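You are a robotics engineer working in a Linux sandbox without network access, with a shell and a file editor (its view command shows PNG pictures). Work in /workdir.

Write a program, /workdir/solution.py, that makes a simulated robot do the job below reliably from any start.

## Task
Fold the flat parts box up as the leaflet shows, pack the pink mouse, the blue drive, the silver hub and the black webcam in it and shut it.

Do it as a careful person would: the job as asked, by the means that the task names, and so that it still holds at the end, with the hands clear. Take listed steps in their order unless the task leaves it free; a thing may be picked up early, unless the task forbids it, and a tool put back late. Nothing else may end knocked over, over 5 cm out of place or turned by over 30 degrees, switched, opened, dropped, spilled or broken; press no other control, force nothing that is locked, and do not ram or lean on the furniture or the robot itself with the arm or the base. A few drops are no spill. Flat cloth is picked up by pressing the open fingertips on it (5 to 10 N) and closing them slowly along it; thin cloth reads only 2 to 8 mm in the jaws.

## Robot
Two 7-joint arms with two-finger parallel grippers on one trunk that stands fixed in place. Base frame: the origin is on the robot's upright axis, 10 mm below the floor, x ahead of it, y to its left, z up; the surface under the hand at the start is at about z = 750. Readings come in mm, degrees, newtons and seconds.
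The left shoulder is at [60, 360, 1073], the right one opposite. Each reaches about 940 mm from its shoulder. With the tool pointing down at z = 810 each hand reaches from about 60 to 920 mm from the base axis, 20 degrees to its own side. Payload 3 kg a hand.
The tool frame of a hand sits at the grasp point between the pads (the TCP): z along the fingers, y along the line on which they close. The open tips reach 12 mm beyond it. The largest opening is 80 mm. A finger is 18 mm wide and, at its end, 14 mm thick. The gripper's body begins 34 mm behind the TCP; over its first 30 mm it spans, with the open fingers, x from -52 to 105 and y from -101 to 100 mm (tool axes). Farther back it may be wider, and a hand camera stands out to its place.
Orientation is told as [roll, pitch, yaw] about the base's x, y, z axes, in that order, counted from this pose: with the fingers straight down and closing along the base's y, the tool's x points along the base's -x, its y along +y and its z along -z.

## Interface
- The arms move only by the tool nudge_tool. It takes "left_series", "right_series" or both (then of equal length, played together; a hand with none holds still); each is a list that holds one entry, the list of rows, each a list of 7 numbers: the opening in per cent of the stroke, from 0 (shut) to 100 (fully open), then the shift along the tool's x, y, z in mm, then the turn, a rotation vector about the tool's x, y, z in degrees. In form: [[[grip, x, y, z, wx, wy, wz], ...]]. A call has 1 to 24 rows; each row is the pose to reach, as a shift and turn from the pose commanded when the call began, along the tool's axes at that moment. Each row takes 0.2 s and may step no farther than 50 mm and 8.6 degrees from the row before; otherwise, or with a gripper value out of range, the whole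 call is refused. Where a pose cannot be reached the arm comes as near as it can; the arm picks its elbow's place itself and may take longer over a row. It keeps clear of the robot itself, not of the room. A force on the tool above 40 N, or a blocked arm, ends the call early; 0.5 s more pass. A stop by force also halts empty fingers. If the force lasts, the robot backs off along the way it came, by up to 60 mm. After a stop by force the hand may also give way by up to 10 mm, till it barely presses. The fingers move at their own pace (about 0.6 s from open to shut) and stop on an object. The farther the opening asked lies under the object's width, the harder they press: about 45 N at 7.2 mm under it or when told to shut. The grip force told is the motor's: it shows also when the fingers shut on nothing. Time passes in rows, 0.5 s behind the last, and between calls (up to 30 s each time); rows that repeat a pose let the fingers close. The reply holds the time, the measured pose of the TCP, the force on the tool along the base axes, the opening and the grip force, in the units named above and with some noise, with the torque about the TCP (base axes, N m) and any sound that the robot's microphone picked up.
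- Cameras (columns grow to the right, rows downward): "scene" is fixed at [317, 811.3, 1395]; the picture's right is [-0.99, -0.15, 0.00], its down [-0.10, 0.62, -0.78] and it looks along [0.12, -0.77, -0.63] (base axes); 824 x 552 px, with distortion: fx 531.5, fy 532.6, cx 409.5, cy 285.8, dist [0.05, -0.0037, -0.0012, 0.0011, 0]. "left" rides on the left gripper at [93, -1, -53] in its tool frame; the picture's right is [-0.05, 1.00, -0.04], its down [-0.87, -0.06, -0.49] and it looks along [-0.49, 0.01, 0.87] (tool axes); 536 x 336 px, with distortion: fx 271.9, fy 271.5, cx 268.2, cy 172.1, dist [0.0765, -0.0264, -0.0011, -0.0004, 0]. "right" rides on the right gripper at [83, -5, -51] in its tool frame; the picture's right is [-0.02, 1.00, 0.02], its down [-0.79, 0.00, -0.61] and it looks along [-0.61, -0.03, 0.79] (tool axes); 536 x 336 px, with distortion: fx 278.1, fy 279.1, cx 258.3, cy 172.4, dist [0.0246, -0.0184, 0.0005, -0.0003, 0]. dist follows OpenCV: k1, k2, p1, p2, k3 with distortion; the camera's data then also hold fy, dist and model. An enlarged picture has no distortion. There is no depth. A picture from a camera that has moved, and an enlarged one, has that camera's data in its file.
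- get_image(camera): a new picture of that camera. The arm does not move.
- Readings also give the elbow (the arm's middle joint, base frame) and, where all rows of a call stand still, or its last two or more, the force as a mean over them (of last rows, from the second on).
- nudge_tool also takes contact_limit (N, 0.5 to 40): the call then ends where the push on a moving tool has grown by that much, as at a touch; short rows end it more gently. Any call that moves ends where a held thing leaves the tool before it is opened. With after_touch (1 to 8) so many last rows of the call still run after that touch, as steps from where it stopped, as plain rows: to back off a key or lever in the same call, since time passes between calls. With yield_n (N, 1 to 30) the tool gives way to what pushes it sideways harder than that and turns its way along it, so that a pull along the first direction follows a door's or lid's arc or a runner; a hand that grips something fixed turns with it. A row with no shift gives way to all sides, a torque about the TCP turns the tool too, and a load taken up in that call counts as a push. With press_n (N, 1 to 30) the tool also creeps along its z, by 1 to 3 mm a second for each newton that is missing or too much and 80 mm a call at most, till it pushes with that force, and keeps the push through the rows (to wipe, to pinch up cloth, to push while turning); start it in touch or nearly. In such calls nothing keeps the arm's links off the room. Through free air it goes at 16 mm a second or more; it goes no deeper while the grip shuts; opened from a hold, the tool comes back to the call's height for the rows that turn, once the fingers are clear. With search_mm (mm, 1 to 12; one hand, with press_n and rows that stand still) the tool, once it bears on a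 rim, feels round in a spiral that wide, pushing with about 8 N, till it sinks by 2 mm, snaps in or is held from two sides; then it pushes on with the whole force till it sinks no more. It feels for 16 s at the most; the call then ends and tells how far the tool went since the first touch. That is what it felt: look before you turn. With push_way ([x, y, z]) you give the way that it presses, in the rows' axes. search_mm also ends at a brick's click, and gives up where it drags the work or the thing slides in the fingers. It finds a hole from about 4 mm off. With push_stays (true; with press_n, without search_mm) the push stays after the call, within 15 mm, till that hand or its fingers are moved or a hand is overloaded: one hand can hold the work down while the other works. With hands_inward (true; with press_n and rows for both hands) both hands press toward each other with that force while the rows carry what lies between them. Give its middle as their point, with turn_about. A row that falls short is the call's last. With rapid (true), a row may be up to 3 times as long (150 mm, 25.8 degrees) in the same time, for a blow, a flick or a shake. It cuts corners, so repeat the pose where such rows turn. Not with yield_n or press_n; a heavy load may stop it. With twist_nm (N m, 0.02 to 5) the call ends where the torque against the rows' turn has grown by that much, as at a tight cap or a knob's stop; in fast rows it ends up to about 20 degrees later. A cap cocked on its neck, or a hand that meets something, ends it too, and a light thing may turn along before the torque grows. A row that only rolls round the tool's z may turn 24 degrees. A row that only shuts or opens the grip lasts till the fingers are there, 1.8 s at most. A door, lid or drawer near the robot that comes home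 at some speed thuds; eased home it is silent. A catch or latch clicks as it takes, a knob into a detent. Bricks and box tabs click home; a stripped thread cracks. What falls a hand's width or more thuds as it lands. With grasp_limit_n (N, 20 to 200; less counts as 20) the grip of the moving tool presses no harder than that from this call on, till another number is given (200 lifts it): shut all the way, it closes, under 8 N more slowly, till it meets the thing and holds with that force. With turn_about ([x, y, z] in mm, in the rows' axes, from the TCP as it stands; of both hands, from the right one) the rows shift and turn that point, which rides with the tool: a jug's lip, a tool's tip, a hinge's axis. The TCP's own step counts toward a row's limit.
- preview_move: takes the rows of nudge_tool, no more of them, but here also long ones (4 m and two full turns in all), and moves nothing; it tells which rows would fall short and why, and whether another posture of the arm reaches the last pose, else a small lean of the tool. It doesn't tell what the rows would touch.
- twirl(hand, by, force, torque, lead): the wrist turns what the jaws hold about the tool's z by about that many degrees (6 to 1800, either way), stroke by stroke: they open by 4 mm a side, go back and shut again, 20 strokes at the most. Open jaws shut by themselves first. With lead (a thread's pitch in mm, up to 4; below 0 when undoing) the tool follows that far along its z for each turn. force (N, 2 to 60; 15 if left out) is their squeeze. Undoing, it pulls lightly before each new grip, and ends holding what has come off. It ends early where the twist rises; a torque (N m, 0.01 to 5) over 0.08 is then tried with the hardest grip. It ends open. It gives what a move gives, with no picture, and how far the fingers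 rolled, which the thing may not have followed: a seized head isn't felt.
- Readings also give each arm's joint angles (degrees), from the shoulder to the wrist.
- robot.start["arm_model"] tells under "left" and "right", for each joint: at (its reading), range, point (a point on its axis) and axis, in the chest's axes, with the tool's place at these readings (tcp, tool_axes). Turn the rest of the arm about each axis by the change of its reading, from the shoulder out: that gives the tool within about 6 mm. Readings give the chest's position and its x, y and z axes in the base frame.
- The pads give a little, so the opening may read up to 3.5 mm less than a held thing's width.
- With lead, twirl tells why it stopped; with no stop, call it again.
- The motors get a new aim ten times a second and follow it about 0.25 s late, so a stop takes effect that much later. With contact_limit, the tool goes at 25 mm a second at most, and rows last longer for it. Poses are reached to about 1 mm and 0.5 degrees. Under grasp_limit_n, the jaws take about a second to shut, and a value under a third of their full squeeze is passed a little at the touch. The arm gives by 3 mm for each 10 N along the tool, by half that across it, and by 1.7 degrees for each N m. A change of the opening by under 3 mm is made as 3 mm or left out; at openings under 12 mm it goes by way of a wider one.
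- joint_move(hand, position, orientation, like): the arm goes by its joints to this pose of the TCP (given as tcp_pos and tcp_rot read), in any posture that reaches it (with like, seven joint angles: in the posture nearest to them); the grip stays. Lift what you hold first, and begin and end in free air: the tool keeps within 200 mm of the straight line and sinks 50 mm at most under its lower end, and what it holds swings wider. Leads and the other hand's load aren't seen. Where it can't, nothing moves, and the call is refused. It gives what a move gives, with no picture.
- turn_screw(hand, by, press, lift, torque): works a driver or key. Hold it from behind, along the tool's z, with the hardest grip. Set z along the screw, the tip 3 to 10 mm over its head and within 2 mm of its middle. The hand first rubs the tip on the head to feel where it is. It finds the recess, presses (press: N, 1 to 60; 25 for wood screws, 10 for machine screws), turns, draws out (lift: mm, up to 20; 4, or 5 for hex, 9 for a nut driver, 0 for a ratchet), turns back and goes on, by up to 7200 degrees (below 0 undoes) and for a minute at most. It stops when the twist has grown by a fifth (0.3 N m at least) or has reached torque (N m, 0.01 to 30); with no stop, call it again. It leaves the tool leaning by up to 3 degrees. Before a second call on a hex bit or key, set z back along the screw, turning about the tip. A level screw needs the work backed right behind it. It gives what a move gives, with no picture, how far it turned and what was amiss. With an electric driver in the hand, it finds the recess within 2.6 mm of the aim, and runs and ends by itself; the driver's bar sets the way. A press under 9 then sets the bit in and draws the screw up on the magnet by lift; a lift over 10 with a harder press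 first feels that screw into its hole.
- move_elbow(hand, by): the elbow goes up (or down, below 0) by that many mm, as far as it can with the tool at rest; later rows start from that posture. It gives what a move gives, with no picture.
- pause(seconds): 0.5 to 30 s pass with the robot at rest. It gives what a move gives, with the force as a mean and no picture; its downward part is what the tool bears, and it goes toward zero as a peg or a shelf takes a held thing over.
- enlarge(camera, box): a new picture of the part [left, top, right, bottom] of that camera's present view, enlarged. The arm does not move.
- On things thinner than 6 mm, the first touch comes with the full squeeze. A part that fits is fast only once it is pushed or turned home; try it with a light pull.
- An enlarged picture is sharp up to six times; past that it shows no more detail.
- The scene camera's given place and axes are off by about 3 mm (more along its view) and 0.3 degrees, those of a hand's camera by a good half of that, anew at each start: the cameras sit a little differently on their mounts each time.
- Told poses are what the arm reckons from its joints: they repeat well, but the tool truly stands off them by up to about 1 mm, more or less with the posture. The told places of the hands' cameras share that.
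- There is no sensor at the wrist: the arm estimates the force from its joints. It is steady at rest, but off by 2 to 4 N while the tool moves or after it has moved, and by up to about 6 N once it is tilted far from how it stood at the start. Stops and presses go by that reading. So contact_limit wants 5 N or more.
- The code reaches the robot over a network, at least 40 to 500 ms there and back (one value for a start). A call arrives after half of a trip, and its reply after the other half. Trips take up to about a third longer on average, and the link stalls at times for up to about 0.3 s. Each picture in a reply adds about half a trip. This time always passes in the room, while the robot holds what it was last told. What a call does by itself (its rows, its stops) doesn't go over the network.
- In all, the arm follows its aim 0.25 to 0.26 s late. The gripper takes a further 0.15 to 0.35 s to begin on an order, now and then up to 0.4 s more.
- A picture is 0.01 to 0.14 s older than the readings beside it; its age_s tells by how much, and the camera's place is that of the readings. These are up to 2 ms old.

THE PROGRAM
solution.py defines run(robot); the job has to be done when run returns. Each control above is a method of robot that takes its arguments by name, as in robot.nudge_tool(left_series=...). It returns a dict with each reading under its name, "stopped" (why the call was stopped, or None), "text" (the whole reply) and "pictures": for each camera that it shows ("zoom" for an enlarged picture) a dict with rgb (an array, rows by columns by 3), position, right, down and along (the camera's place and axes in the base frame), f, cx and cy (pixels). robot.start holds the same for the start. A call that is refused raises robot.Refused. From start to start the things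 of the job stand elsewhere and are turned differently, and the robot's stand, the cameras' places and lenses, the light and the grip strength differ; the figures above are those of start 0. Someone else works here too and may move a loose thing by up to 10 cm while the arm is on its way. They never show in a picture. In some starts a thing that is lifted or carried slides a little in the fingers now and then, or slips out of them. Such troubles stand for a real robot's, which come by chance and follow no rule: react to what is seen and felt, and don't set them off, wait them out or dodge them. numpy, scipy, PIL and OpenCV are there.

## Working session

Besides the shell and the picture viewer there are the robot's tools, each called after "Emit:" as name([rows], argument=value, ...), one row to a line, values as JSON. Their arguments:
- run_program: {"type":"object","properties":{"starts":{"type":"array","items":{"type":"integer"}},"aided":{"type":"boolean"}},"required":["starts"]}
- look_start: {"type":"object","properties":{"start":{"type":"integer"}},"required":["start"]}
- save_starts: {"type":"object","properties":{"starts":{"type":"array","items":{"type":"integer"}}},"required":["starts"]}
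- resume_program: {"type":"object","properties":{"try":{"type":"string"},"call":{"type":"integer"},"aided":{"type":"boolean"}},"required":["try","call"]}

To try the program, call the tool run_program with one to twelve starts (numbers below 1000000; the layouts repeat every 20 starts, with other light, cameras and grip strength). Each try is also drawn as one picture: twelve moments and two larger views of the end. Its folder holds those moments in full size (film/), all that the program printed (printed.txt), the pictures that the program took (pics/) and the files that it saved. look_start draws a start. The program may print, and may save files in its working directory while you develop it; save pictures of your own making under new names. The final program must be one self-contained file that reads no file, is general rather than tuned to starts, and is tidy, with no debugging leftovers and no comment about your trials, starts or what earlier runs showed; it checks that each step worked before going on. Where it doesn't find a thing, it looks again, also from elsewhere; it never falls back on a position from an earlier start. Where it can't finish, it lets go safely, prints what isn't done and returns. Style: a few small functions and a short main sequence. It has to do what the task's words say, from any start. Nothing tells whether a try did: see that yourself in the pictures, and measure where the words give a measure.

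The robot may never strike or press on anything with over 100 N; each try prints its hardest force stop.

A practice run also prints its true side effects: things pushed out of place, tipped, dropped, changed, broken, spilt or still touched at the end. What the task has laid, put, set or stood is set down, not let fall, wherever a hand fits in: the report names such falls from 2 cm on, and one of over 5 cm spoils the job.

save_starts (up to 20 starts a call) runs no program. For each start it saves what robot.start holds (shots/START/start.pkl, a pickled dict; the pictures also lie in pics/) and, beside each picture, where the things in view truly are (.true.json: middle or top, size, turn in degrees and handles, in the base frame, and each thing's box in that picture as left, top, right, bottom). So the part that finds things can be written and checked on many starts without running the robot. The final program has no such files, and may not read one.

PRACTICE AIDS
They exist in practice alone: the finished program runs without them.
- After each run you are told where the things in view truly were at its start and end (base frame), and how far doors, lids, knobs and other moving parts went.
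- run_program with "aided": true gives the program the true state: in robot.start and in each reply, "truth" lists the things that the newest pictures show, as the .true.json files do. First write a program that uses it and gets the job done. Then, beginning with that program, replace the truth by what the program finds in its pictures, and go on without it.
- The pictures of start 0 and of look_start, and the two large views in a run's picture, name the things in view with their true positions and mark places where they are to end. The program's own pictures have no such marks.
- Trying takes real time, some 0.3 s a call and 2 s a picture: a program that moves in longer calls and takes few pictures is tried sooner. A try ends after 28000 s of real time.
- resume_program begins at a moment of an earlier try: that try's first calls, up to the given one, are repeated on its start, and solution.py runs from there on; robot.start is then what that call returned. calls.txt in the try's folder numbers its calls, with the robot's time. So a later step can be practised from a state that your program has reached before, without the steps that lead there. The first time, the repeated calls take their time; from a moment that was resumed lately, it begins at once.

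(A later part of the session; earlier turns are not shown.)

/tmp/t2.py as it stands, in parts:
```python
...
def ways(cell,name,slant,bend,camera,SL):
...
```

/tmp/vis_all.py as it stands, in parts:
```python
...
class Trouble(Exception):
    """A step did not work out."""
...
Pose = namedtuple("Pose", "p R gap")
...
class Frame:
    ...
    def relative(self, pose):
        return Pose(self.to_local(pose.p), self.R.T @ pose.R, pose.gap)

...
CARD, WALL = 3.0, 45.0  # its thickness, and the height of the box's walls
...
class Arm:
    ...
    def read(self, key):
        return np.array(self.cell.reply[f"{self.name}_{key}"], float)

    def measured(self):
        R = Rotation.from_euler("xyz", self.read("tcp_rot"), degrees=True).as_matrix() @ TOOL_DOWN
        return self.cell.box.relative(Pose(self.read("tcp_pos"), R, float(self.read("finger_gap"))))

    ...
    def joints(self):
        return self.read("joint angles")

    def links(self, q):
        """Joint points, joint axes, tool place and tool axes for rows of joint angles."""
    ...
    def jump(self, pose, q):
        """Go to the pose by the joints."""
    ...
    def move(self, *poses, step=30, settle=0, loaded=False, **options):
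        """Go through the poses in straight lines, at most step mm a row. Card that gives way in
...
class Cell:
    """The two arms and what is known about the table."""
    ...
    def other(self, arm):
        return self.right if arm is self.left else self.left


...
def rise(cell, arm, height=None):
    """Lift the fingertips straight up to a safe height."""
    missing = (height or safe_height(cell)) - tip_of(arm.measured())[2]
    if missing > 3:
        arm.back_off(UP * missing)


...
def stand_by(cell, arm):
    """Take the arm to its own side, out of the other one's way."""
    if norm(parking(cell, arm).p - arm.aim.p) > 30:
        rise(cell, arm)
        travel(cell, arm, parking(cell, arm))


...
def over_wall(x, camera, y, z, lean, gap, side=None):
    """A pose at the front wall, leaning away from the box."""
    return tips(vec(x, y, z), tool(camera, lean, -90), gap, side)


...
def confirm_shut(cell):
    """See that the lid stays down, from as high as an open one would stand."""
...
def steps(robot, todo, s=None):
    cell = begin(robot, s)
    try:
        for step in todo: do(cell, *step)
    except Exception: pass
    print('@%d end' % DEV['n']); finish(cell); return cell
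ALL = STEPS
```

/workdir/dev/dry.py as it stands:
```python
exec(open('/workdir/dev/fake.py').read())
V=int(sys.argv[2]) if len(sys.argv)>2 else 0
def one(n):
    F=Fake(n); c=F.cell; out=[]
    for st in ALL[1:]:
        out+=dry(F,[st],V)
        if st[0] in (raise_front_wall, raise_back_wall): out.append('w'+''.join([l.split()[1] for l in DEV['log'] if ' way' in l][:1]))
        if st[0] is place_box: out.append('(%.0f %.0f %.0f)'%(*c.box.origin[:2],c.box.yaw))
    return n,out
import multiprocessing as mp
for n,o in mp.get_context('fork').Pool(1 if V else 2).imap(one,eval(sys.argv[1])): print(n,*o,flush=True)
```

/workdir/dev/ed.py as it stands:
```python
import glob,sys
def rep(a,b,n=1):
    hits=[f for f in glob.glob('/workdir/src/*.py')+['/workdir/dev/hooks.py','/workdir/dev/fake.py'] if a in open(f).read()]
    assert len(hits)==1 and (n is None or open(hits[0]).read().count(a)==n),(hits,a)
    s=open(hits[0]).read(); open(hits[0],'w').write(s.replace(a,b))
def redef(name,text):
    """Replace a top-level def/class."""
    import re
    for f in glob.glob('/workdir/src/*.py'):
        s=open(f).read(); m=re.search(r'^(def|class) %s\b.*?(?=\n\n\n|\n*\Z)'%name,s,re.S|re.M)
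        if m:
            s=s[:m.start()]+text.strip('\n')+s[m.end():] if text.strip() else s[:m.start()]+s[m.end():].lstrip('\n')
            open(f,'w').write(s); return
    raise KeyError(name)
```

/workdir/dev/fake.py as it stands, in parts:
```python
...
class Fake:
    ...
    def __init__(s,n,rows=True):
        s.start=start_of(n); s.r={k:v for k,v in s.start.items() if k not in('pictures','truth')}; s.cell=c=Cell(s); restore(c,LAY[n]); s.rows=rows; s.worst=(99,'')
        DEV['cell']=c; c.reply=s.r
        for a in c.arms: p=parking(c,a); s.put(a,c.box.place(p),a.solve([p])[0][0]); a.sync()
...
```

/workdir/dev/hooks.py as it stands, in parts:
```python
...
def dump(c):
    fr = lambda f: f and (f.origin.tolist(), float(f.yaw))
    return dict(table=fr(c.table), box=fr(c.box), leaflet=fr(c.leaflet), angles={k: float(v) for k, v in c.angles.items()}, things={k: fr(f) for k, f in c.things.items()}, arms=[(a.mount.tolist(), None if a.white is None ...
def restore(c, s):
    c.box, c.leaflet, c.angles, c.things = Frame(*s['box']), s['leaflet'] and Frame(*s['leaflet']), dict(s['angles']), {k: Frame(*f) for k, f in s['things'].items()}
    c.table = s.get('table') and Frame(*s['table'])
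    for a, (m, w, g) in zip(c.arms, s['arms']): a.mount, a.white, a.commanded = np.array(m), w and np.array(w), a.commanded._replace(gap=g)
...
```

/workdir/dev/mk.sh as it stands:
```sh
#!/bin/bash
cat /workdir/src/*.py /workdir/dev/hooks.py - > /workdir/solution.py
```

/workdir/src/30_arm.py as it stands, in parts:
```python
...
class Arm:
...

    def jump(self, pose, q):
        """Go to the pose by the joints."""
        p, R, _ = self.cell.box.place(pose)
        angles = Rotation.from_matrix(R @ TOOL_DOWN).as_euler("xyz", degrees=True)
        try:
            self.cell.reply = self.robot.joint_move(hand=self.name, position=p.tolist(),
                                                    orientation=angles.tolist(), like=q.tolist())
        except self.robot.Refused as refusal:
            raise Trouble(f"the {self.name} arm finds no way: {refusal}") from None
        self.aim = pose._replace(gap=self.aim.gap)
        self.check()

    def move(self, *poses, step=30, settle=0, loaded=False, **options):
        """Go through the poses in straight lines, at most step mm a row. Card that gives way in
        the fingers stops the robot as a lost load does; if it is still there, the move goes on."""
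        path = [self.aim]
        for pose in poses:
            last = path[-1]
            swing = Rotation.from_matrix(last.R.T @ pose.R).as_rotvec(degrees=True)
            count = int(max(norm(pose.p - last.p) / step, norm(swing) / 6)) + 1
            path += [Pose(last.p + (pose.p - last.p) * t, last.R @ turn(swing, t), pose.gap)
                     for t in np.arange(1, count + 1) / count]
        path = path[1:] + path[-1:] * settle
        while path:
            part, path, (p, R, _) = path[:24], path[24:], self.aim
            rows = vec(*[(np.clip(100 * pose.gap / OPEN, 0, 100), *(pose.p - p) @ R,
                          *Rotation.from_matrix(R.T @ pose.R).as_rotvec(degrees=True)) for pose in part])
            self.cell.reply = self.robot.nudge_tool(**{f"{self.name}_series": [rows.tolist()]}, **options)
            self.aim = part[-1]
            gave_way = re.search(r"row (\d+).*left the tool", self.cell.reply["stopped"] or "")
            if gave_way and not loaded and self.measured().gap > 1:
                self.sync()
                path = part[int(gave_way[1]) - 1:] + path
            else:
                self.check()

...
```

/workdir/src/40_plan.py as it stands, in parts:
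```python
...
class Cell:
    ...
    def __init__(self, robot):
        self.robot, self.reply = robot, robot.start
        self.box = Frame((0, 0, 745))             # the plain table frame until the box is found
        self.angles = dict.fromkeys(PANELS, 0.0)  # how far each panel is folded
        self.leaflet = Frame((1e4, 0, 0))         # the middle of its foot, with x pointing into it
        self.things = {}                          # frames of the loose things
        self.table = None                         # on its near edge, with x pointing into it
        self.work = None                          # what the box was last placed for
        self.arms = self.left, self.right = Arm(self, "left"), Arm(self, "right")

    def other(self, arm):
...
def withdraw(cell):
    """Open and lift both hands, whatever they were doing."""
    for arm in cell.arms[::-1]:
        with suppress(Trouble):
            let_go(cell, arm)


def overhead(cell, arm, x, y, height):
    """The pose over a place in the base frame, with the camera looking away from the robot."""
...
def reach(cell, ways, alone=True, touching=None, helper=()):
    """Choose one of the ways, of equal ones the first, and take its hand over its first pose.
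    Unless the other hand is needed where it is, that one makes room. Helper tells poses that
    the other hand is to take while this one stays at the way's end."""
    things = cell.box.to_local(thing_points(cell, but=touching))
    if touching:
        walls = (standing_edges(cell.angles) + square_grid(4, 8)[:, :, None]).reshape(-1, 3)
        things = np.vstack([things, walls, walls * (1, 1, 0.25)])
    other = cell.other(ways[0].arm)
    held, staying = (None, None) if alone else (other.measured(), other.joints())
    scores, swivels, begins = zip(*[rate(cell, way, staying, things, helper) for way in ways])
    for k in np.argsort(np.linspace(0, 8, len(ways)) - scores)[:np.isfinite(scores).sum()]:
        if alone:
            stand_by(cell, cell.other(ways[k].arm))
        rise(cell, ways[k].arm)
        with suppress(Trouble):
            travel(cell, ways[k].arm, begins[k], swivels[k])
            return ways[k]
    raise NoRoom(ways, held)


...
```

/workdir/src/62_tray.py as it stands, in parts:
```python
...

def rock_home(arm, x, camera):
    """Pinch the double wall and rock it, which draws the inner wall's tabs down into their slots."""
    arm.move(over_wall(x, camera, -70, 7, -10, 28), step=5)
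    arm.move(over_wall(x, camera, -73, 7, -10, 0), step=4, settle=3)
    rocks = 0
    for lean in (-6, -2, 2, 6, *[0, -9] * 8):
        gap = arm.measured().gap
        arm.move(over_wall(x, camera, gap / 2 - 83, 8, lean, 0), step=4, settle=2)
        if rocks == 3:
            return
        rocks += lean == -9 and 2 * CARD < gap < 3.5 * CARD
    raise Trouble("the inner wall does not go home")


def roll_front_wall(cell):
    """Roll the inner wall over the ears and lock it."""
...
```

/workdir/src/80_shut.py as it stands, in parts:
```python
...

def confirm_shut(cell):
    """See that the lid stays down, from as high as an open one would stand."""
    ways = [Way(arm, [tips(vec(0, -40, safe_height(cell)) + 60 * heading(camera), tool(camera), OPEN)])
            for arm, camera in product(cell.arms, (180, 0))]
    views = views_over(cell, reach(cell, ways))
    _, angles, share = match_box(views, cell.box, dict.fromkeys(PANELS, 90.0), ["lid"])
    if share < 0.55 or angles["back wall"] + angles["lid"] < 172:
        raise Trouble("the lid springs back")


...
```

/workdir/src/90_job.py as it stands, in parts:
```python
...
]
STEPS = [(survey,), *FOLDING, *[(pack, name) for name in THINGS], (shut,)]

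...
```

```bash
cd /workdir && cp -r src old/src_126 && python3 - <<'E'
exec(open('dev/ed.py').read())
rep('''    def jump(self, pose, q):
        """Go to the pose by the joints."""
''','''    def jump(self, pose, q, halvings=2):
        """Go to the pose by the joints; where the robot finds no way, half the way at a time."""
''')
rep('''        except self.robot.Refused as refusal:
            raise Trouble(f"the {self.name} arm finds no way: {refusal}") from None
''','''        except self.robot.Refused:
            if not halvings:
                raise Trouble(f"the {self.name} arm finds no way") from None
            halfway = (self.joints() + q) / 2
            _, _, (p,), (R,) = self.links(halfway[None])
            self.jump(self.cell.box.relative(Pose(p, R, 0)), halfway, halvings - 1)
            self.jump(pose, q, halvings - 1)
''')
rep('''            self.aim = part[-1]
''','''            self.cell.clicks += self.cell.reply["text"].count("click")
            self.aim = part[-1]
''')
rep('''        self.work = None                          # what the box was last placed for
''','''        self.work = None                          # what the box was last placed for
        self.clicks = 0                           # how many the microphone has picked up
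''')
redef('rock_home','''
def rock_home(arm, x, camera):
    """Pinch the double wall and rock it, which draws the inner wall's two tabs down till they
    click into their slots."""
    arm.move(over_wall(x, camera, -70, 7, -10, 28), step=5)
    arm.move(over_wall(x, camera, -73, 7, -10, 0), step=4, settle=3)
    rocks = 0
    for lean in (-6, -2, 2, 6, *[0, -9] * 8):
        gap = arm.measured().gap
        arm.move(over_wall(x, camera, gap / 2 - 83, 8, lean, 0), step=4, settle=2)
        if lean == 0 and rocks >= 3 and arm.cell.clicks >= 2:
            return
        rocks += lean == -9 and 2 * CARD < gap < 3.5 * CARD
    raise Trouble("the inner wall does not go home")
''')
rep('''        if alone:
            stand_by(cell, cell.other(ways[k].arm))
        rise(cell, ways[k].arm)
        with suppress(Trouble):
''','''        with suppress(Trouble):
            if alone:
                stand_by(cell, cell.other(ways[k].arm))
            rise(cell, ways[k].arm)
''')
rep('''    confirm_shut(cell)
    for arm in cell.arms:
        stand_by(cell, arm)
''','''    confirm_shut(cell)


def park(cell):
    for arm in cell.arms:
        stand_by(cell, arm)
''')
rep("(shut,)]","(shut,), (park,)]")
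rep("s.cell=c=Cell(s);","s.cell=c=Cell(s); c.clicks=2;")
rep("    c.table = s.get('table')","    c.work = s.get('work'); c.clicks = s.get('clicks', c.clicks)\n    c.table = s.get('table')")
rep("return dict(table=fr(c.table),","return dict(work=c.work, clicks=c.clicks, table=fr(c.table),")
E
dev/lg 123 109 319 395 | cut -c1-130 | sed -n 14,75p
```

```text
#331 reach r -20,-201,110 ln15 F2,-1,1 g31.7:0N  
   way 2 of 4
#332 descend r -20,-199,110 ln15 F2,-1,1 g15.8:0N  
#333 descend r -20,-199,110 ln15 F2,-1,1 g15.8:0N  
#334 descend r -20,-200,46 ln15 F1,0,2 g15.8:0N  
#335 descend r -18,-200,35 ln14 F-5,-1,30 g15.2:0N  
#336 roll_fron r -16,-185,35 ln14 F0,-0,27 g14.9:0N  box-1,+1,+0.6 fw=20
#337 roll_fron r -20,-167,50 ln22 F1,0,1 g30.0:0N  
#338 roll_fron r -20,-153,60 ln25 F1,0,1 g44.2:0N  
#339 roll_fron r -20,-134,68 ln25 F2,-1,-0 g44.2:0N  
#340 roll_fron r -20,-112,70 ln25 F1,1,0 g44.2:0N  
#341 roll_fron r -20,-93,64 ln25 F0,-0,-1 g44.2:0N  
#342 roll_fron r -20,-80,52 ln25 F0,0,1 g44.2:0N  
#343 roll_fron r -20,-71,42 ln25 F0,-0,1 g40.3:0N  
#344 roll_fron r -20,-67,35 ln15 F1,0,1 g37.0:0N  
#345 roll_fron r -20,-67,27 ln0 F1,-0,-1 g34.0:0N  
#346 roll_fron r -20,-68,16 ln0 F1,1,1 g31.0:0N  
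#347 let_go l 102,48,26 ln30 F0,0,1 g31.7:0N  
#348 rise l 101,48,109 ln30 F1,-0,0 g31.7:0N  
#349 stand_by l 141,47,110 ln30 F-1,1,1 g31.7:0N  
#350 stand_by l 42,279,280 ln0 F0,-1,0 g31.7:0N  
#351 rock_home r -20,-70,8 ln10 F-0,0,2 g28.1:0N  
#352 rock_home r -20,-73,6 ln10 F-1,1,0 g0.0:34N  box-1,-2,+0.6
#353 rock_home r -20,-83,8 ln6 F-0,1,1 g0.0:34N  box-1,-2,+0.6
#354 rock_home r -20,-83,8 ln2 F-0,1,1 g0.0:34N  box-1,-2,+0.6
#355 rock_home r -20,-84,8 ln2 F0,1,2 g0.0:34N  box+0,-2,+0.6 fw=18
#356 rock_home r -20,-83,9 ln6 F2,1,2 g0.0:35N  box+0,-2,+0.6 fw=15
#357 rock_home r -20,-83,8 ln0 F1,1,1 g0.0:35N  box+0,-2,+0.6
#358 rock_home r -20,-83,9 ln9 F0,2,0 g0.0:34N  box+0,-2,+0.6
#359 rock_home r -20,-83,8 ln0 F0,0,-0 g0.0:34N  box+0,-2,+0.6
#360 rock_home r -19,-83,8 ln9 F1,2,-0 g0.0:34N  box+0,-2,+0.6
#361 rock_home r -20,-83,8 ln0 F-0,1,0 g0.0:34N  box+0,-2,+0.6
#362 rock_home r -20,-83,9 ln9 F0,2,1 g0.0:34N  box+0,-2,+0.6
#363 rock_home r -20,-83,9 ln0 F1,2,-0 g0.0:35N  box+0,-2,+0.6
#364 rock_home r -20,-83,9 ln9 F-0,1,-1 g0.0:34N  box+0,-2,+0.6
#365 rock_home r -20,-83,9 ln0 F-0,3,0 g0.0:34N  box+0,-2,+0.6
#366 rock_home r -20,-83,9 ln9 F0,1,0 g0.0:35N  box+0,-2,+0.6
#367 rock_home r -20,-83,9 ln0 F1,1,-0 g0.0:35N  box+0,-2,+0.6
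#368 rock_home r -20,-83,9 ln9 F0,2,-1 g0.0:35N  box+0,-2,+0.6
#369 rock_home r -20,-83,9 ln0 F2,1,-0 g0.0:34N  box+0,-2,+0.6
#370 rock_home r -20,-83,9 ln9 F1,1,0 g0.0:35N  box+0,-2,+0.6
#371 rock_home r -20,-82,9 ln0 F1,1,0 g0.0:35N  box+0,-2,+0.6
#372 rock_home r -20,-83,9 ln9 F0,1,1 g0.0:34N  box+0,-2,+0.6
RETRY roll front wall failed: the inner wall does not go home
#373 let_go r -20,-83,9 ln9 F-0,1,1 g32.0:0N  box+0,-2,+0.6
#374 rise r -20,-83,110 ln9 F-0,2,0 g32.0:0N  box+0,-2,+0.6
#375 stand_by r -218,-729,280 ln0 F1,1,1 g32.0:0N  box+0,-2,+0.6
#376 reach l 102,48,230 ln0 F-0,1,1 g31.7:0N  box+0,-2,+0.6
   way 0 of 4
#378 views_ove l 101,48,110 ln0 F-2,-1,-0 g0.0:35N  box+0,-2,+0.6
#379 LOOK True {'fw': 17} box-1,+1,+0.3
#380 descend l 102,47,110 ln30 F-1,0,0 g35.0:0N  box-1,+1,+0.3
#381 descend l 102,48,110 ln30 F-1,1,-1 g35.0:0N  box-1,+1,+0.3
#382 descend l 102,48,51 ln30 F-0,2,-0 g35.0:0N  box-1,+1,+0.3
#383 descend l 102,48,26 ln30 F-0,1,-2 g35.0:0N  box-1,+1,+0.3
#384 take_hold l 102,48,26 ln30 F-0,1,-2 g7.9:0N  box-1,+1,+0.3
#385 take_hold l 102,48,26 ln30 F-0,1,-2 g2.6:45N  
#386 grip_card l 102,48,26 ln30 F-0,1,-1 g2.6:45N  
#387 reach r 12,-203,110 ln15 F1,-0,1 g32.0:0N  
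   way 0 of 4
#388 descend r 12,-203,110 ln15 F0,0,1 g15.8:0N  
#389 descend r 12,-203,110 ln15 F0,1,1 g15.8:0N  
```

```bash
cd /workdir && export OMP_NUM_THREADS=1 && python3 dev/dry.py "[12,9]" && dev/mk.sh <<'E'
def run(robot): steps(robot, ALL)
E
```

```text
12 (441 311 13) w0 (409 363 -1) w0
9 (456 242 9) w0 (436 306 -5) w0
```

Emit:
run_program(starts=[160,161,162,163,164,165,166,167,169,172,174,178], aided=true)

```text
start 160: the program ran to its end; ended at 1369 s after 698 calls; force stops 0; side effects: none; picture: runs/127_start160/film.png
truly, at the start (base frame, mm): flat parts box middle [424.0, 130.0, 751.0], turned -9.0 degrees; pink mouse middle [537.0, -290.0, 766.0], turned 94.0 degrees; flat parts box inside top [424.0, 132.0, 753.0], turned -9.0 degrees; blue drive middle [433.0, -289.0, 758.0], turned -172.0 degrees; silver hub middle [449.0, -140.0, 758.0], turned -151.0 degrees; black webcam middle [539.0, -172.0, 763.0], turned -101.0 degrees; flat parts box right back ear middle [563.0, 213.0, 751.0], turned to 0.0 degrees (shut 90.0, open 0.0); box leaflet middle [754.0, 41.0, 882.0], turned -108.0 degrees; flat parts box right lid wing middle [569.0, 316.0, 751.0], turned to 0.0 degrees (shut 90.0, open 0.0); flat parts box right side middle [547.0, 111.0, 751.0], turned to 0.0 degrees (shut 90.0, open 0.0); flat parts box back wall middle [440.0, 233.0, 751.0], turned to -0.0 degrees (shut 90.0, open 0.0); flat parts box lid middle [456.0, 331.0, 751.0], turned to 0.0 degrees (shut 90.0, open 0.0); flat parts box right front ear middle [530.0, 5.0, 751.0], turned to -0.0 degrees (shut 90.0, open 0.0); flat parts box lid flap middle [471.0, 424.0, 751.0], turned to 0.0 degrees (shut 90.0, open 0.0); flat parts box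 front wall middle [408.0, 27.0, 751.0], turned to -0.0 degrees (shut 90.0, open 0.0); flat parts box wall top middle [404.0, 2.0, 751.0], turned to -0.0 degrees (shut 90.0, open 0.0)
truly, at the end (base frame, mm): flat parts box inside top [489.0, 210.0, 753.0], turned -19.0 degrees; flat parts box left back ear middle [443.0, 308.0, 773.0], turned to 89.4 degrees (shut 90.0, open 0.0); flat parts box back wall middle [516.0, 287.0, 774.0], turned to 87.4 degrees (shut 90.0, open 0.0); flat parts box left lid wing middle [400.0, 245.0, 776.0], turned to 92.6 degrees (shut 90.0, open 0.0); flat parts box left side middle [393.0, 242.0, 774.0], turned to 90.5 degrees (shut 90.0, open 0.0); flat parts box lid middle [491.0, 215.0, 793.0], turned to 95.1 degrees (shut 90.0, open 0.0)
truly, parts that move: flat parts box right back ear turns from 90 (shut) to 0 (open) degrees: 0 at the start, -77.1 to 172 on the way, 89.4 at the end; flat parts box right lid wing turns from 90 (shut) to 0 (open) degrees: 0 at the start, 0 to 170.1 on the way, 94.5 at the end; flat parts box right side turns from 90 (shut) to 0 (open) degrees: 0 at the start, 0 to 161.9 on the way, 90.4 at the end; flat parts box back wall turns from 90 (shut) to 0 (open) degrees: -0 at the start, -1.5 to 90.6 on the way, 87.4 at the end; flat parts box lid turns from 90 (shut) to 0 (open) degrees: 0 at the start, -2.3 to 95.1 on the way, 95.1 at the end; flat parts box right front ear turns from 90 (shut) to 0 (open) degrees: -0 at the start, -76.4 to 150.3 on the way, 89.6 at the end; flat parts box lid flap turns from 90 (shut) to 0 (open) degrees: 0 at the start, -0.2 to 104.3 on the way, 84.4 at the end; flat parts box front wall turns from 90 (shut) to 0 (open) degrees: -0 at the start, -0 to 90.8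 on the way, 89.4 at the end
@318 roll_front_w fw=90 iw=99 rfe=90 wt=80 e1 #357 SND heard: click, click 
@638 shut bw=87 f=84 l=95 e1,shut87+92/1.00 
@698 end

start 161: the program ran to its end; ended at 1276 s after 689 calls; force stops 0; side effects: none; picture: runs/127_start161/film.png
truly, at the start (base frame, mm): flat parts box middle [618.0, 72.0, 736.0], turned 11.0 degrees; pink mouse middle [644.0, -190.0, 749.0], turned 68.0 degrees; flat parts box inside top [618.0, 73.0, 738.0], turned 11.0 degrees; blue drive middle [450.0, -144.0, 744.0], turned -64.0 degrees; silver hub middle [668.0, -310.0, 744.0], turned -136.0 degrees; black webcam middle [473.0, -292.0, 747.0], turned -49.0 degrees; flat parts box left side middle [496.0, 48.0, 736.0], turned to 0.0 degrees (shut 90.0, open 0.0); flat parts box left back ear middle [477.0, 150.0, 736.0], turned to 0.0 degrees (shut 90.0, open 0.0); flat parts box left front ear middle [517.0, -57.0, 736.0], turned to -0.0 degrees (shut 90.0, open 0.0); flat parts box back wall middle [598.0, 174.0, 736.0], turned to -0.0 degrees (shut 90.0, open 0.0); flat parts box left lid wing middle [467.0, 252.0, 736.0], turned to 0.0 degrees (shut 90.0, open 0.0); flat parts box front wall middle [638.0, -31.0, 736.0], turned to -0.0 degrees (shut 90.0, open 0.0); flat parts box wall top middle [643.0, -56.0, 736.0], turned to -0.0 degrees (shut 90.0, open 0.0); flat parts box lid middle [579.0, 271.0, 736.0], turned to 0.0 degrees (shut 90.0, open 0.0); flat parts box inner wall middle [648.0, -81.0, 736.0], turned to 0.0 degrees (shut 90.0, open 0.0); flat parts box right side middle [740.0, 95.0, 736.0], turned to 0.0 degrees (shut 90.0, open 0.0)
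truly, at the end (base frame, mm): flat parts box inside top [536.0, 151.0, 738.0], turned -11.0 degrees; flat parts box back wall middle [551.0, 230.0, 759.0], turned to 87.4 degrees (shut 90.0, open 0.0); flat parts box left lid wing middle [443.0, 172.0, 760.0], turned to 95.0 degrees (shut 90.0, open 0.0); flat parts box left side middle [436.0, 168.0, 759.0], turned to 91.0 degrees (shut 90.0, open 0.0)
truly, parts that move: flat parts box left side turns from 90 (shut) to 0 (open) degrees: 0 at the start, 0 to 160.1 on the way, 91 at the end; flat parts box left back ear turns from 90 (shut) to 0 (open) degrees: 0 at the start, -71 to 149.5 on the way, 89.4 at the end; flat parts box left front ear turns from 90 (shut) to 0 (open) degrees: -0 at the start, -67.7 to 169.6 on the way, 89.6 at the end; flat parts box back wall turns from 90 (shut) to 0 (open) degrees: -0 at the start, -1.4 to 90.6 on the way, 87.4 at the end; flat parts box left lid wing turns from 90 (shut) to 0 (open) degrees: 0 at the start, 0 to 171.4 on the way, 95 at the end; flat parts box front wall turns from 90 (shut) to 0 (open) degrees: -0 at the start, -0 to 91.1 on the way, 89.4 at the end; flat parts box wall top turns from 90 (shut) to 0 (open) degrees: -0 at the start, -0 to 98.6 on the way, 85.7 at the end; flat parts box lid turns from 90 (shut) to 0 (open) degrees: 0 at the start, -2.4 to 95.1 on the way, 95.1 at the end
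@310 roll_front_w fw=90 iw=99 rfe=90 wt=80 e2 #338 let_go slip #350 SND heard: click, click 
@629 shut bw=87 f=84 lbe=89 l=95 e1,shut87+92/1.00 
@689 end

start 162: the program ran to its end; ended at 1232 s after 694 calls; force stops 0; side effects: none; picture: runs/127_start162/film.png
truly, at the start (base frame, mm): flat parts box middle [616.0, 100.0, 738.0], turned 21.0 degrees; pink mouse middle [461.0, -157.0, 752.0], turned -139.0 degrees; flat parts box inside top [616.0, 102.0, 740.0], turned 21.0 degrees; blue drive middle [570.0, -201.0, 745.0], turned -138.0 degrees; silver hub middle [607.0, -281.0, 745.0], turned -22.0 degrees; black webcam middle [425.0, -291.0, 750.0], turned -49.0 degrees; flat parts box back wall middle [580.0, 198.0, 738.0], turned to -0.0 degrees (shut 90.0, open 0.0); flat parts box left side middle [500.0, 56.0, 738.0], turned to 0.0 degrees (shut 90.0, open 0.0); flat parts box front wall middle [653.0, 2.0, 738.0], turned to -0.0 degrees (shut 90.0, open 0.0); flat parts box right side middle [733.0, 144.0, 738.0], turned to 0.0 degrees (shut 90.0, open 0.0); flat parts box left back ear middle [464.0, 153.0, 738.0], turned to 0.0 degrees (shut 90.0, open 0.0); flat parts box right back ear middle [696.0, 241.0, 738.0], turned to 0.0 degrees (shut 90.0, open 0.0); flat parts box wall top middle [662.0, -22.0, 738.0], turned to -0.0 degrees (shut 90.0, open 0.0); flat parts box left front ear middle [538.0, -44.0, 738.0], turned to -0.0 degrees (shut 90.0, open 0.0); flat parts box lid middle [545.0, 290.0, 738.0], turned to -0.0 degrees (shut 90.0, open 0.0); flat parts box inner wall middle [671.0, -46.0, 738.0], turned to 0.0 degrees (shut 90.0, open 0.0)
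truly, at the end (base frame, mm): flat parts box inside top [566.0, 141.0, 740.0], turned -7.0 degrees; flat parts box back wall middle [576.0, 221.0, 761.0], turned to 87.4 degrees (shut 90.0, open 0.0)
truly, parts that move: flat parts box back wall turns from 90 (shut) to 0 (open) degrees: -0 at the start, -1.4 to 90.6 on the way, 87.4 at the end; flat parts box left side turns from 90 (shut) to 0 (open) degrees: 0 at the start, 0 to 159.7 on the way, 90.5 at the end; flat parts box front wall turns from 90 (shut) to 0 (open) degrees: -0 at the start, -0 to 90.9 on the way, 89.4 at the end; flat parts box right side turns from 90 (shut) to 0 (open) degrees: 0 at the start, 0 to 162.3 on the way, 90.2 at the end; flat parts box left back ear turns from 90 (shut) to 0 (open) degrees: 0 at the start, -69.8 to 152.3 on the way, 89.4 at the end; flat parts box right back ear turns from 90 (shut) to 0 (open) degrees: 0 at the start, -77.7 to 171.2 on the way, 89.4 at the end; flat parts box wall top turns from 90 (shut) to 0 (open) degrees: -0 at the start, -0 to 98.1 on the way, 84.5 at the end; flat parts box left front ear turns from 90 (shut) to 0 (open) degrees: -0 at the start, -66.1 to 169.6 on the way, 89.6 at the end
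@316 roll_front_w fw=90 iw=99 rfe=90 wt=80 e2 #348 rock_home slip #358 SND heard: click, click 
@634 shut bw=87 f=84 l=95 e1,shut88+91/1.00 
@694 end

start 163: the program ran to its end; ended at 1273 s after 736 calls; force stops 0; side effects: none; picture: runs/127_start163/film.png
truly, at the start (base frame, mm): flat parts box middle [506.0, 79.0, 740.0], turned 26.0 degrees; pink mouse middle [375.0, -348.0, 755.0], turned -32.0 degrees; flat parts box inside top [505.0, 80.0, 741.0], turned 26.0 degrees; blue drive middle [548.0, -223.0, 747.0], turned -169.0 degrees; silver hub middle [495.0, -293.0, 748.0], turned 111.0 degrees; black webcam middle [394.0, -160.0, 752.0], turned 155.0 degrees; flat parts box right side middle [618.0, 132.0, 740.0], turned to 0.0 degrees (shut 90.0, open 0.0); flat parts box right back ear middle [573.0, 225.0, 740.0], turned to 0.0 degrees (shut 90.0, open 0.0); flat parts box back wall middle [461.0, 173.0, 740.0], turned to -0.0 degrees (shut 90.0, open 0.0); flat parts box right front ear middle [664.0, 36.0, 740.0], turned to -0.0 degrees (shut 90.0, open 0.0); flat parts box front wall middle [551.0, -16.0, 740.0], turned to -0.0 degrees (shut 90.0, open 0.0); flat parts box wall top middle [562.0, -39.0, 740.0], turned to -0.0 degrees (shut 90.0, open 0.0); flat parts box inner wall middle [573.0, -62.0, 740.0], turned to 0.0 degrees (shut 90.0, open 0.0); flat parts box right lid wing middle [520.0, 314.0, 740.0], turned to 0.0 degrees (shut 90.0, open 0.0); flat parts box left side middle [394.0, 25.0, 740.0], turned to 0.0 degrees (shut 90.0, open 0.0); flat parts box lid middle [418.0, 262.0, 740.0], turned to -0.0 degrees (shut 90.0, open 0.0)
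truly, at the end (base frame, mm): flat parts box inside top [524.0, 148.0, 741.0], turned -13.0 degrees; flat parts box back wall middle [543.0, 227.0, 763.0], turned to 87.4 degrees (shut 90.0, open 0.0); flat parts box left lid wing middle [432.0, 173.0, 764.0], turned to 94.1 degrees (shut 90.0, open 0.0); flat parts box left side middle [425.0, 170.0, 763.0], turned to 90.2 degrees (shut 90.0, open 0.0)
truly, parts that move: flat parts box right side turns from 90 (shut) to 0 (open) degrees: 0 at the start, 0 to 161.6 on the way, 90.2 at the end; flat parts box right back ear turns from 90 (shut) to 0 (open) degrees: 0 at the start, -72.2 to 171.4 on the way, 89.4 at the end; flat parts box back wall turns from 90 (shut) to 0 (open) degrees: -0 at the start, -1.4 to 90.6 on the way, 87.4 at the end; flat parts box right front ear turns from 90 (shut) to 0 (open) degrees: -0 at the start, -72 to 152 on the way, 89.6 at the end; flat parts box front wall turns from 90 (shut) to 0 (open) degrees: -0 at the start, -0.1 to 90.8 on the way, 89.4 at the end; flat parts box wall top turns from 90 (shut) to 0 (open) degrees: -0 at the start, -0 to 98.3 on the way, 86.4 at the end; flat parts box inner wall turns from 90 (shut) to 0 (open) degrees: 0 at the start, 0 to 108.9 on the way, 92.7 at the end; flat parts box right lid wing turns from 90 (shut) to 0 (open) degrees: 0 at the start, 0 to 171.3 on the way, 93 at the end
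@319 roll_front_w fw=90 iw=99 rfe=90 wt=80 e3 #358 SND heard: click, click 
@600 pack sh esh(1,1,-0),1,pm(-3,1,-85),bd(1,-7,3),sh>76(1,1,0),sh(1,1,0),0,pm(-3,1,-85),bd(1,-7,3),sh(-1,2,-1) R(silver hub is not in the fingers) 
@637 pack bw ebw(3,-1,-1),0,pm(-3,1,-85),bd(1,-7,3),sh(-1,2,-1),bw>98(2,1,5),bw(2,1,-1),0,pm(-3,1,-85),bd(1,-7,3),sh(-1,2,-1),bw>12(-7,5,-2) #647 carry slip R(ack webcam is not in the fingers) 
@676 shut bw=87 f=84 l=95 e1,shut87+92/1.00 
@736 end

start 164: the program ran to its end; ended at 1417 s after 688 calls; force stops 0; side effects: none; picture: runs/127_start164/film.png
truly, at the start (base frame, mm): flat parts box middle [688.0, 201.0, 740.0], turned -8.0 degrees; pink mouse middle [567.0, -206.0, 755.0], turned 26.0 degrees; flat parts box inside top [688.0, 202.0, 742.0], turned -8.0 degrees; blue drive middle [813.0, -132.0, 747.0], turned 157.0 degrees; silver hub middle [558.0, -102.0, 748.0], turned -19.0 degrees; black webcam middle [678.0, -19.0, 751.0], turned -13.0 degrees; flat parts box left front ear middle [550.0, 112.0, 740.0], turned to -0.0 degrees (shut 90.0, open 0.0); flat parts box left side middle [565.0, 218.0, 740.0], turned to 0.0 degrees (shut 90.0, open 0.0); flat parts box front wall middle [673.0, 97.0, 740.0], turned to -0.0 degrees (shut 90.0, open 0.0); flat parts box wall top middle [669.0, 72.0, 740.0], turned to -0.0 degrees (shut 90.0, open 0.0); flat parts box left back ear middle [580.0, 321.0, 740.0], turned to 0.0 degrees (shut 90.0, open 0.0); flat parts box inner wall middle [666.0, 47.0, 740.0], turned to 0.0 degrees (shut 90.0, open 0.0); flat parts box back wall middle [703.0, 304.0, 740.0], turned to -0.0 degrees (shut 90.0, open 0.0); flat parts box left lid wing middle [604.0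, 421.0, 740.0], turned to 0.0 degrees (shut 90.0, open 0.0); flat parts box right front ear middle [795.0, 77.0, 740.0], turned to -0.0 degrees (shut 90.0, open 0.0); flat parts box right side middle [811.0, 183.0, 740.0], turned to 0.0 degrees (shut 90.0, open 0.0)
truly, at the end (base frame, mm): flat parts box inside top [614.0, 135.0, 742.0], turned 0.0 degrees; flat parts box left back ear middle [537.0, 211.0, 763.0], turned to 89.4 degrees (shut 90.0, open 0.0); flat parts box back wall middle [613.0, 216.0, 763.0], turned to 87.4 degrees (shut 90.0, open 0.0)
truly, parts that move: flat parts box left front ear turns from 90 (shut) to 0 (open) degrees: -0 at the start, -58 to 170.8 on the way, 89.6 at the end; flat parts box left side turns from 90 (shut) to 0 (open) degrees: 0 at the start, 0 to 158 on the way, 90.1 at the end; flat parts box front wall turns from 90 (shut) to 0 (open) degrees: -0 at the start, -0 to 90.7 on the way, 89.4 at the end; flat parts box wall top turns from 90 (shut) to 0 (open) degrees: -0 at the start, -0 to 98.2 on the way, 86.5 at the end; flat parts box left back ear turns from 90 (shut) to 0 (open) degrees: 0 at the start, -58.3 to 152.6 on the way, 89.4 at the end; flat parts box inner wall turns from 90 (shut) to 0 (open) degrees: 0 at the start, 0 to 109.4 on the way, 92.6 at the end; flat parts box back wall turns from 90 (shut) to 0 (open) degrees: -0 at the start, -1.4 to 90.6 on the way, 87.4 at the end; flat parts box left lid wing turns from 90 (shut) to 0 (open) degrees: 0 at the start, 0 to 169.3 on the way, 95 at the end
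@308 roll_front_w fw=89 iw=99 rfe=90 wt=80 e1 #347 SND heard: click, click 
@629 shut bw=87 f=84 l=95 e1,shut87+91/1.00 
@688 end

start 165: the program ran to its end; ended at 1394 s after 720 calls; force stops 2, the hardest at 40 N; side effects: none; picture: runs/127_start165/film.png
truly, at the start (base frame, mm): flat parts box middle [512.0, 245.0, 739.0], turned -13.0 degrees; pink mouse middle [396.0, -223.0, 754.0], turned 66.0 degrees; flat parts box inside top [513.0, 247.0, 741.0], turned -13.0 degrees; blue drive middle [602.0, -51.0, 746.0], turned 83.0 degrees; silver hub middle [564.0, -283.0, 747.0], turned -108.0 degrees; black webcam middle [495.0, -42.0, 750.0], turned -64.0 degrees; flat parts box front wall middle [489.0, 143.0, 739.0], turned to -0.0 degrees (shut 90.0, open 0.0); flat parts box wall top middle [484.0, 118.0, 739.0], turned to -0.0 degrees (shut 90.0, open 0.0); flat parts box inner wall middle [478.0, 93.0, 739.0], turned to 0.0 degrees (shut 90.0, open 0.0); flat parts box right front ear middle [610.0, 113.0, 739.0], turned to -0.0 degrees (shut 90.0, open 0.0); flat parts box left front ear middle [368.0, 168.0, 739.0], turned to -0.0 degrees (shut 90.0, open 0.0); flat parts box right side middle [633.0, 218.0, 739.0], turned to 0.0 degrees (shut 90.0, open 0.0); flat parts box left side middle [391.0, 272.0, 739.0], turned to -0.0 degrees (shut 90.0, open 0.0); flat parts box back wall middle [535.0, 347.0, 739.0], turned to -0.0 degrees (shut 90.0, open 0.0); flat parts box right back ear middle [656.0, 319.0, 739.0], turned to 0.0 degrees (shut 90.0, open 0.0); flat parts box left back ear middle [414.0, 373.0, 739.0], turned to 0.0 degrees (shut 90.0, open 0.0)
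truly, at the end (base frame, mm): flat parts box inside top [534.0, 146.0, 741.0], turned -13.0 degrees; flat parts box left back ear middle [477.0, 237.0, 762.0], turned to 89.4 degrees (shut 90.0, open 0.0); flat parts box back wall middle [552.0, 225.0, 762.0], turned to 87.4 degrees (shut 90.0, open 0.0); flat parts box left lid wing middle [442.0, 170.0, 764.0], turned to 94.6 degrees (shut 90.0, open 0.0); flat parts box left side middle [435.0, 166.0, 762.0], turned to 90.2 degrees (shut 90.0, open 0.0)
truly, parts that move: flat parts box front wall turns from 90 (shut) to 0 (open) degrees: -0 at the start, -0 to 90.7 on the way, 89.4 at the end; flat parts box wall top turns from 90 (shut) to 0 (open) degrees: -0 at the start, -0 to 98.5 on the way, 86.5 at the end; flat parts box inner wall turns from 90 (shut) to 0 (open) degrees: 0 at the start, 0 to 109 on the way, 92.6 at the end; flat parts box right front ear turns from 90 (shut) to 0 (open) degrees: -0 at the start, -77 to 149.1 on the way, 89.6 at the end; flat parts box left front ear turns from 90 (shut) to 0 (open) degrees: -0 at the start, -67.6 to 171.8 on the way, 89.6 at the end; flat parts box right side turns from 90 (shut) to 0 (open) degrees: 0 at the start, 0 to 162.1 on the way, 90.1 at the end; flat parts box left side turns from 90 (shut) to 0 (open) degrees: -0 at the start, -0 to 160.2 on the way, 90.2 at the end; flat parts box back wall turns from 90 (shut) to 0 (open) degrees: -0 at the start, -1.5 to 90.6 on the way, 87.4 at the end
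@36 raise_left_s ls=69 e1,0 #65 rise 40 N  
@320 roll_front_w fw=89 iw=98 rfe=90 wt=81 e4 #359 SND heard: click, click 
@584 pack bd ebd(-1,-0,-1),1,pm(-2,1,-87),bd>20(-0,0,-3),bd(-0,0,3),1,pm(-4,2,-84),bd(-1,5,2) #594 carry slip R(blue drive is not in the fingers) #617 set_down 40 N  
@659 shut bw=87 f=84 lbe=89 l=95 e1,shut87+93/1.00 
@720 end

start 166: the program ran to its end; ended at 1344 s after 697 calls; force stops 0; side effects: none; picture: runs/127_start166/film.png
truly, at the start (base frame, mm): flat parts box middle [587.0, 218.0, 747.0], turned -11.0 degrees; pink mouse middle [399.0, -247.0, 760.0], turned 4.0 degrees; flat parts box inside top [587.0, 220.0, 749.0], turned -11.0 degrees; blue drive middle [555.0, -117.0, 754.0], turned -115.0 degrees; silver hub middle [470.0, -36.0, 755.0], turned -119.0 degrees; black webcam middle [652.0, -151.0, 759.0], turned -47.0 degrees; flat parts box back wall middle [608.0, 320.0, 747.0], turned to -0.0 degrees (shut 90.0, open 0.0); flat parts box left back ear middle [486.0, 344.0, 747.0], turned to 0.0 degrees (shut 90.0, open 0.0); flat parts box lid middle [627.0, 417.0, 747.0], turned to 0.0 degrees (shut 90.0, open 0.0); flat parts box left side middle [465.0, 242.0, 747.0], turned to 0.0 degrees (shut 90.0, open 0.0); flat parts box left lid wing middle [516.0, 443.0, 747.0], turned to 0.0 degrees (shut 90.0, open 0.0); flat parts box right back ear middle [729.0, 295.0, 747.0], turned to 0.0 degrees (shut 90.0, open 0.0); flat parts box right side middle [709.0, 193.0, 747.0], turned to 0.0 degrees (shut 90.0, open 0.0); flat parts box right lid wing middle [740.0, 398.0, 747.0], turned to 0.0 degrees (shut 90.0, open 0.0); flat parts box front wall middle [567.0, 116.0, 747.0], turned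 to -0.0 degrees (shut 90.0, open 0.0); flat parts box lid flap middle [646.0, 510.0, 747.0], turned to 0.0 degrees (shut 90.0, open 0.0)
truly, at the end (base frame, mm): flat parts box middle [533.0, 147.0, 747.0], turned -13.0 degrees; pink mouse middle [481.0, 143.0, 763.0], turned 30.0 degrees; flat parts box left back ear middle [478.0, 241.0, 770.0], turned to 89.3 degrees (shut 90.0, open 0.0); flat parts box back wall middle [553.0, 227.0, 770.0], turned to 86.5 degrees (shut 90.0, open 0.0); flat parts box left lid wing middle [441.0, 172.0, 785.0], turned to 93.6 degrees (shut 90.0, open 0.0); flat parts box left side middle [435.0, 170.0, 770.0], turned to 90.2 degrees (shut 90.0, open 0.0); flat parts box lid middle [535.0, 155.0, 802.0], turned to 86.3 degrees (shut 90.0, open 0.0)
truly, parts that move: flat parts box back wall turns from 90 (shut) to 0 (open) degrees: -0 at the start, -1.4 to 90.6 on the way, 86.5 at the end; flat parts box left back ear turns from 90 (shut) to 0 (open) degrees: 0 at the start, -73.5 to 151.3 on the way, 89.3 at the end; flat parts box lid turns from 90 (shut) to 0 (open) degrees: 0 at the start, -2.2 to 86.3 on the way, 86.3 at the end; flat parts box left side turns from 90 (shut) to 0 (open) degrees: 0 at the start, 0 to 160.9 on the way, 90.2 at the end; flat parts box left lid wing turns from 90 (shut) to 0 (open) degrees: 0 at the start, 0 to 167.9 on the way, 93.6 at the end; flat parts box right back ear turns from 90 (shut) to 0 (open) degrees: 0 at the start, -78.7 to 170.6 on the way, 89.3 at the end; flat parts box right side turns from 90 (shut) to 0 (open) degrees: 0 at the start, 0 to 162.2 on the way, 90.2 at the end; flat parts box right lid wing turns from 90 (shut) to 0 (open) degrees: 0 at the start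, 0 to 170.4 on the way, 94.4 at the end
@319 roll_front_w fw=89 iw=98 rfe=90 wt=82 e2 #358 SND heard: click, click 
@637 shut bw=86 f=90 l=86 e2,shut86+87/1.00 
@697 end

start 167: the program ran to its end; ended at 1296 s after 747 calls; force stops 1, the hardest at 40 N; side effects: none; picture: runs/127_start167/film.png
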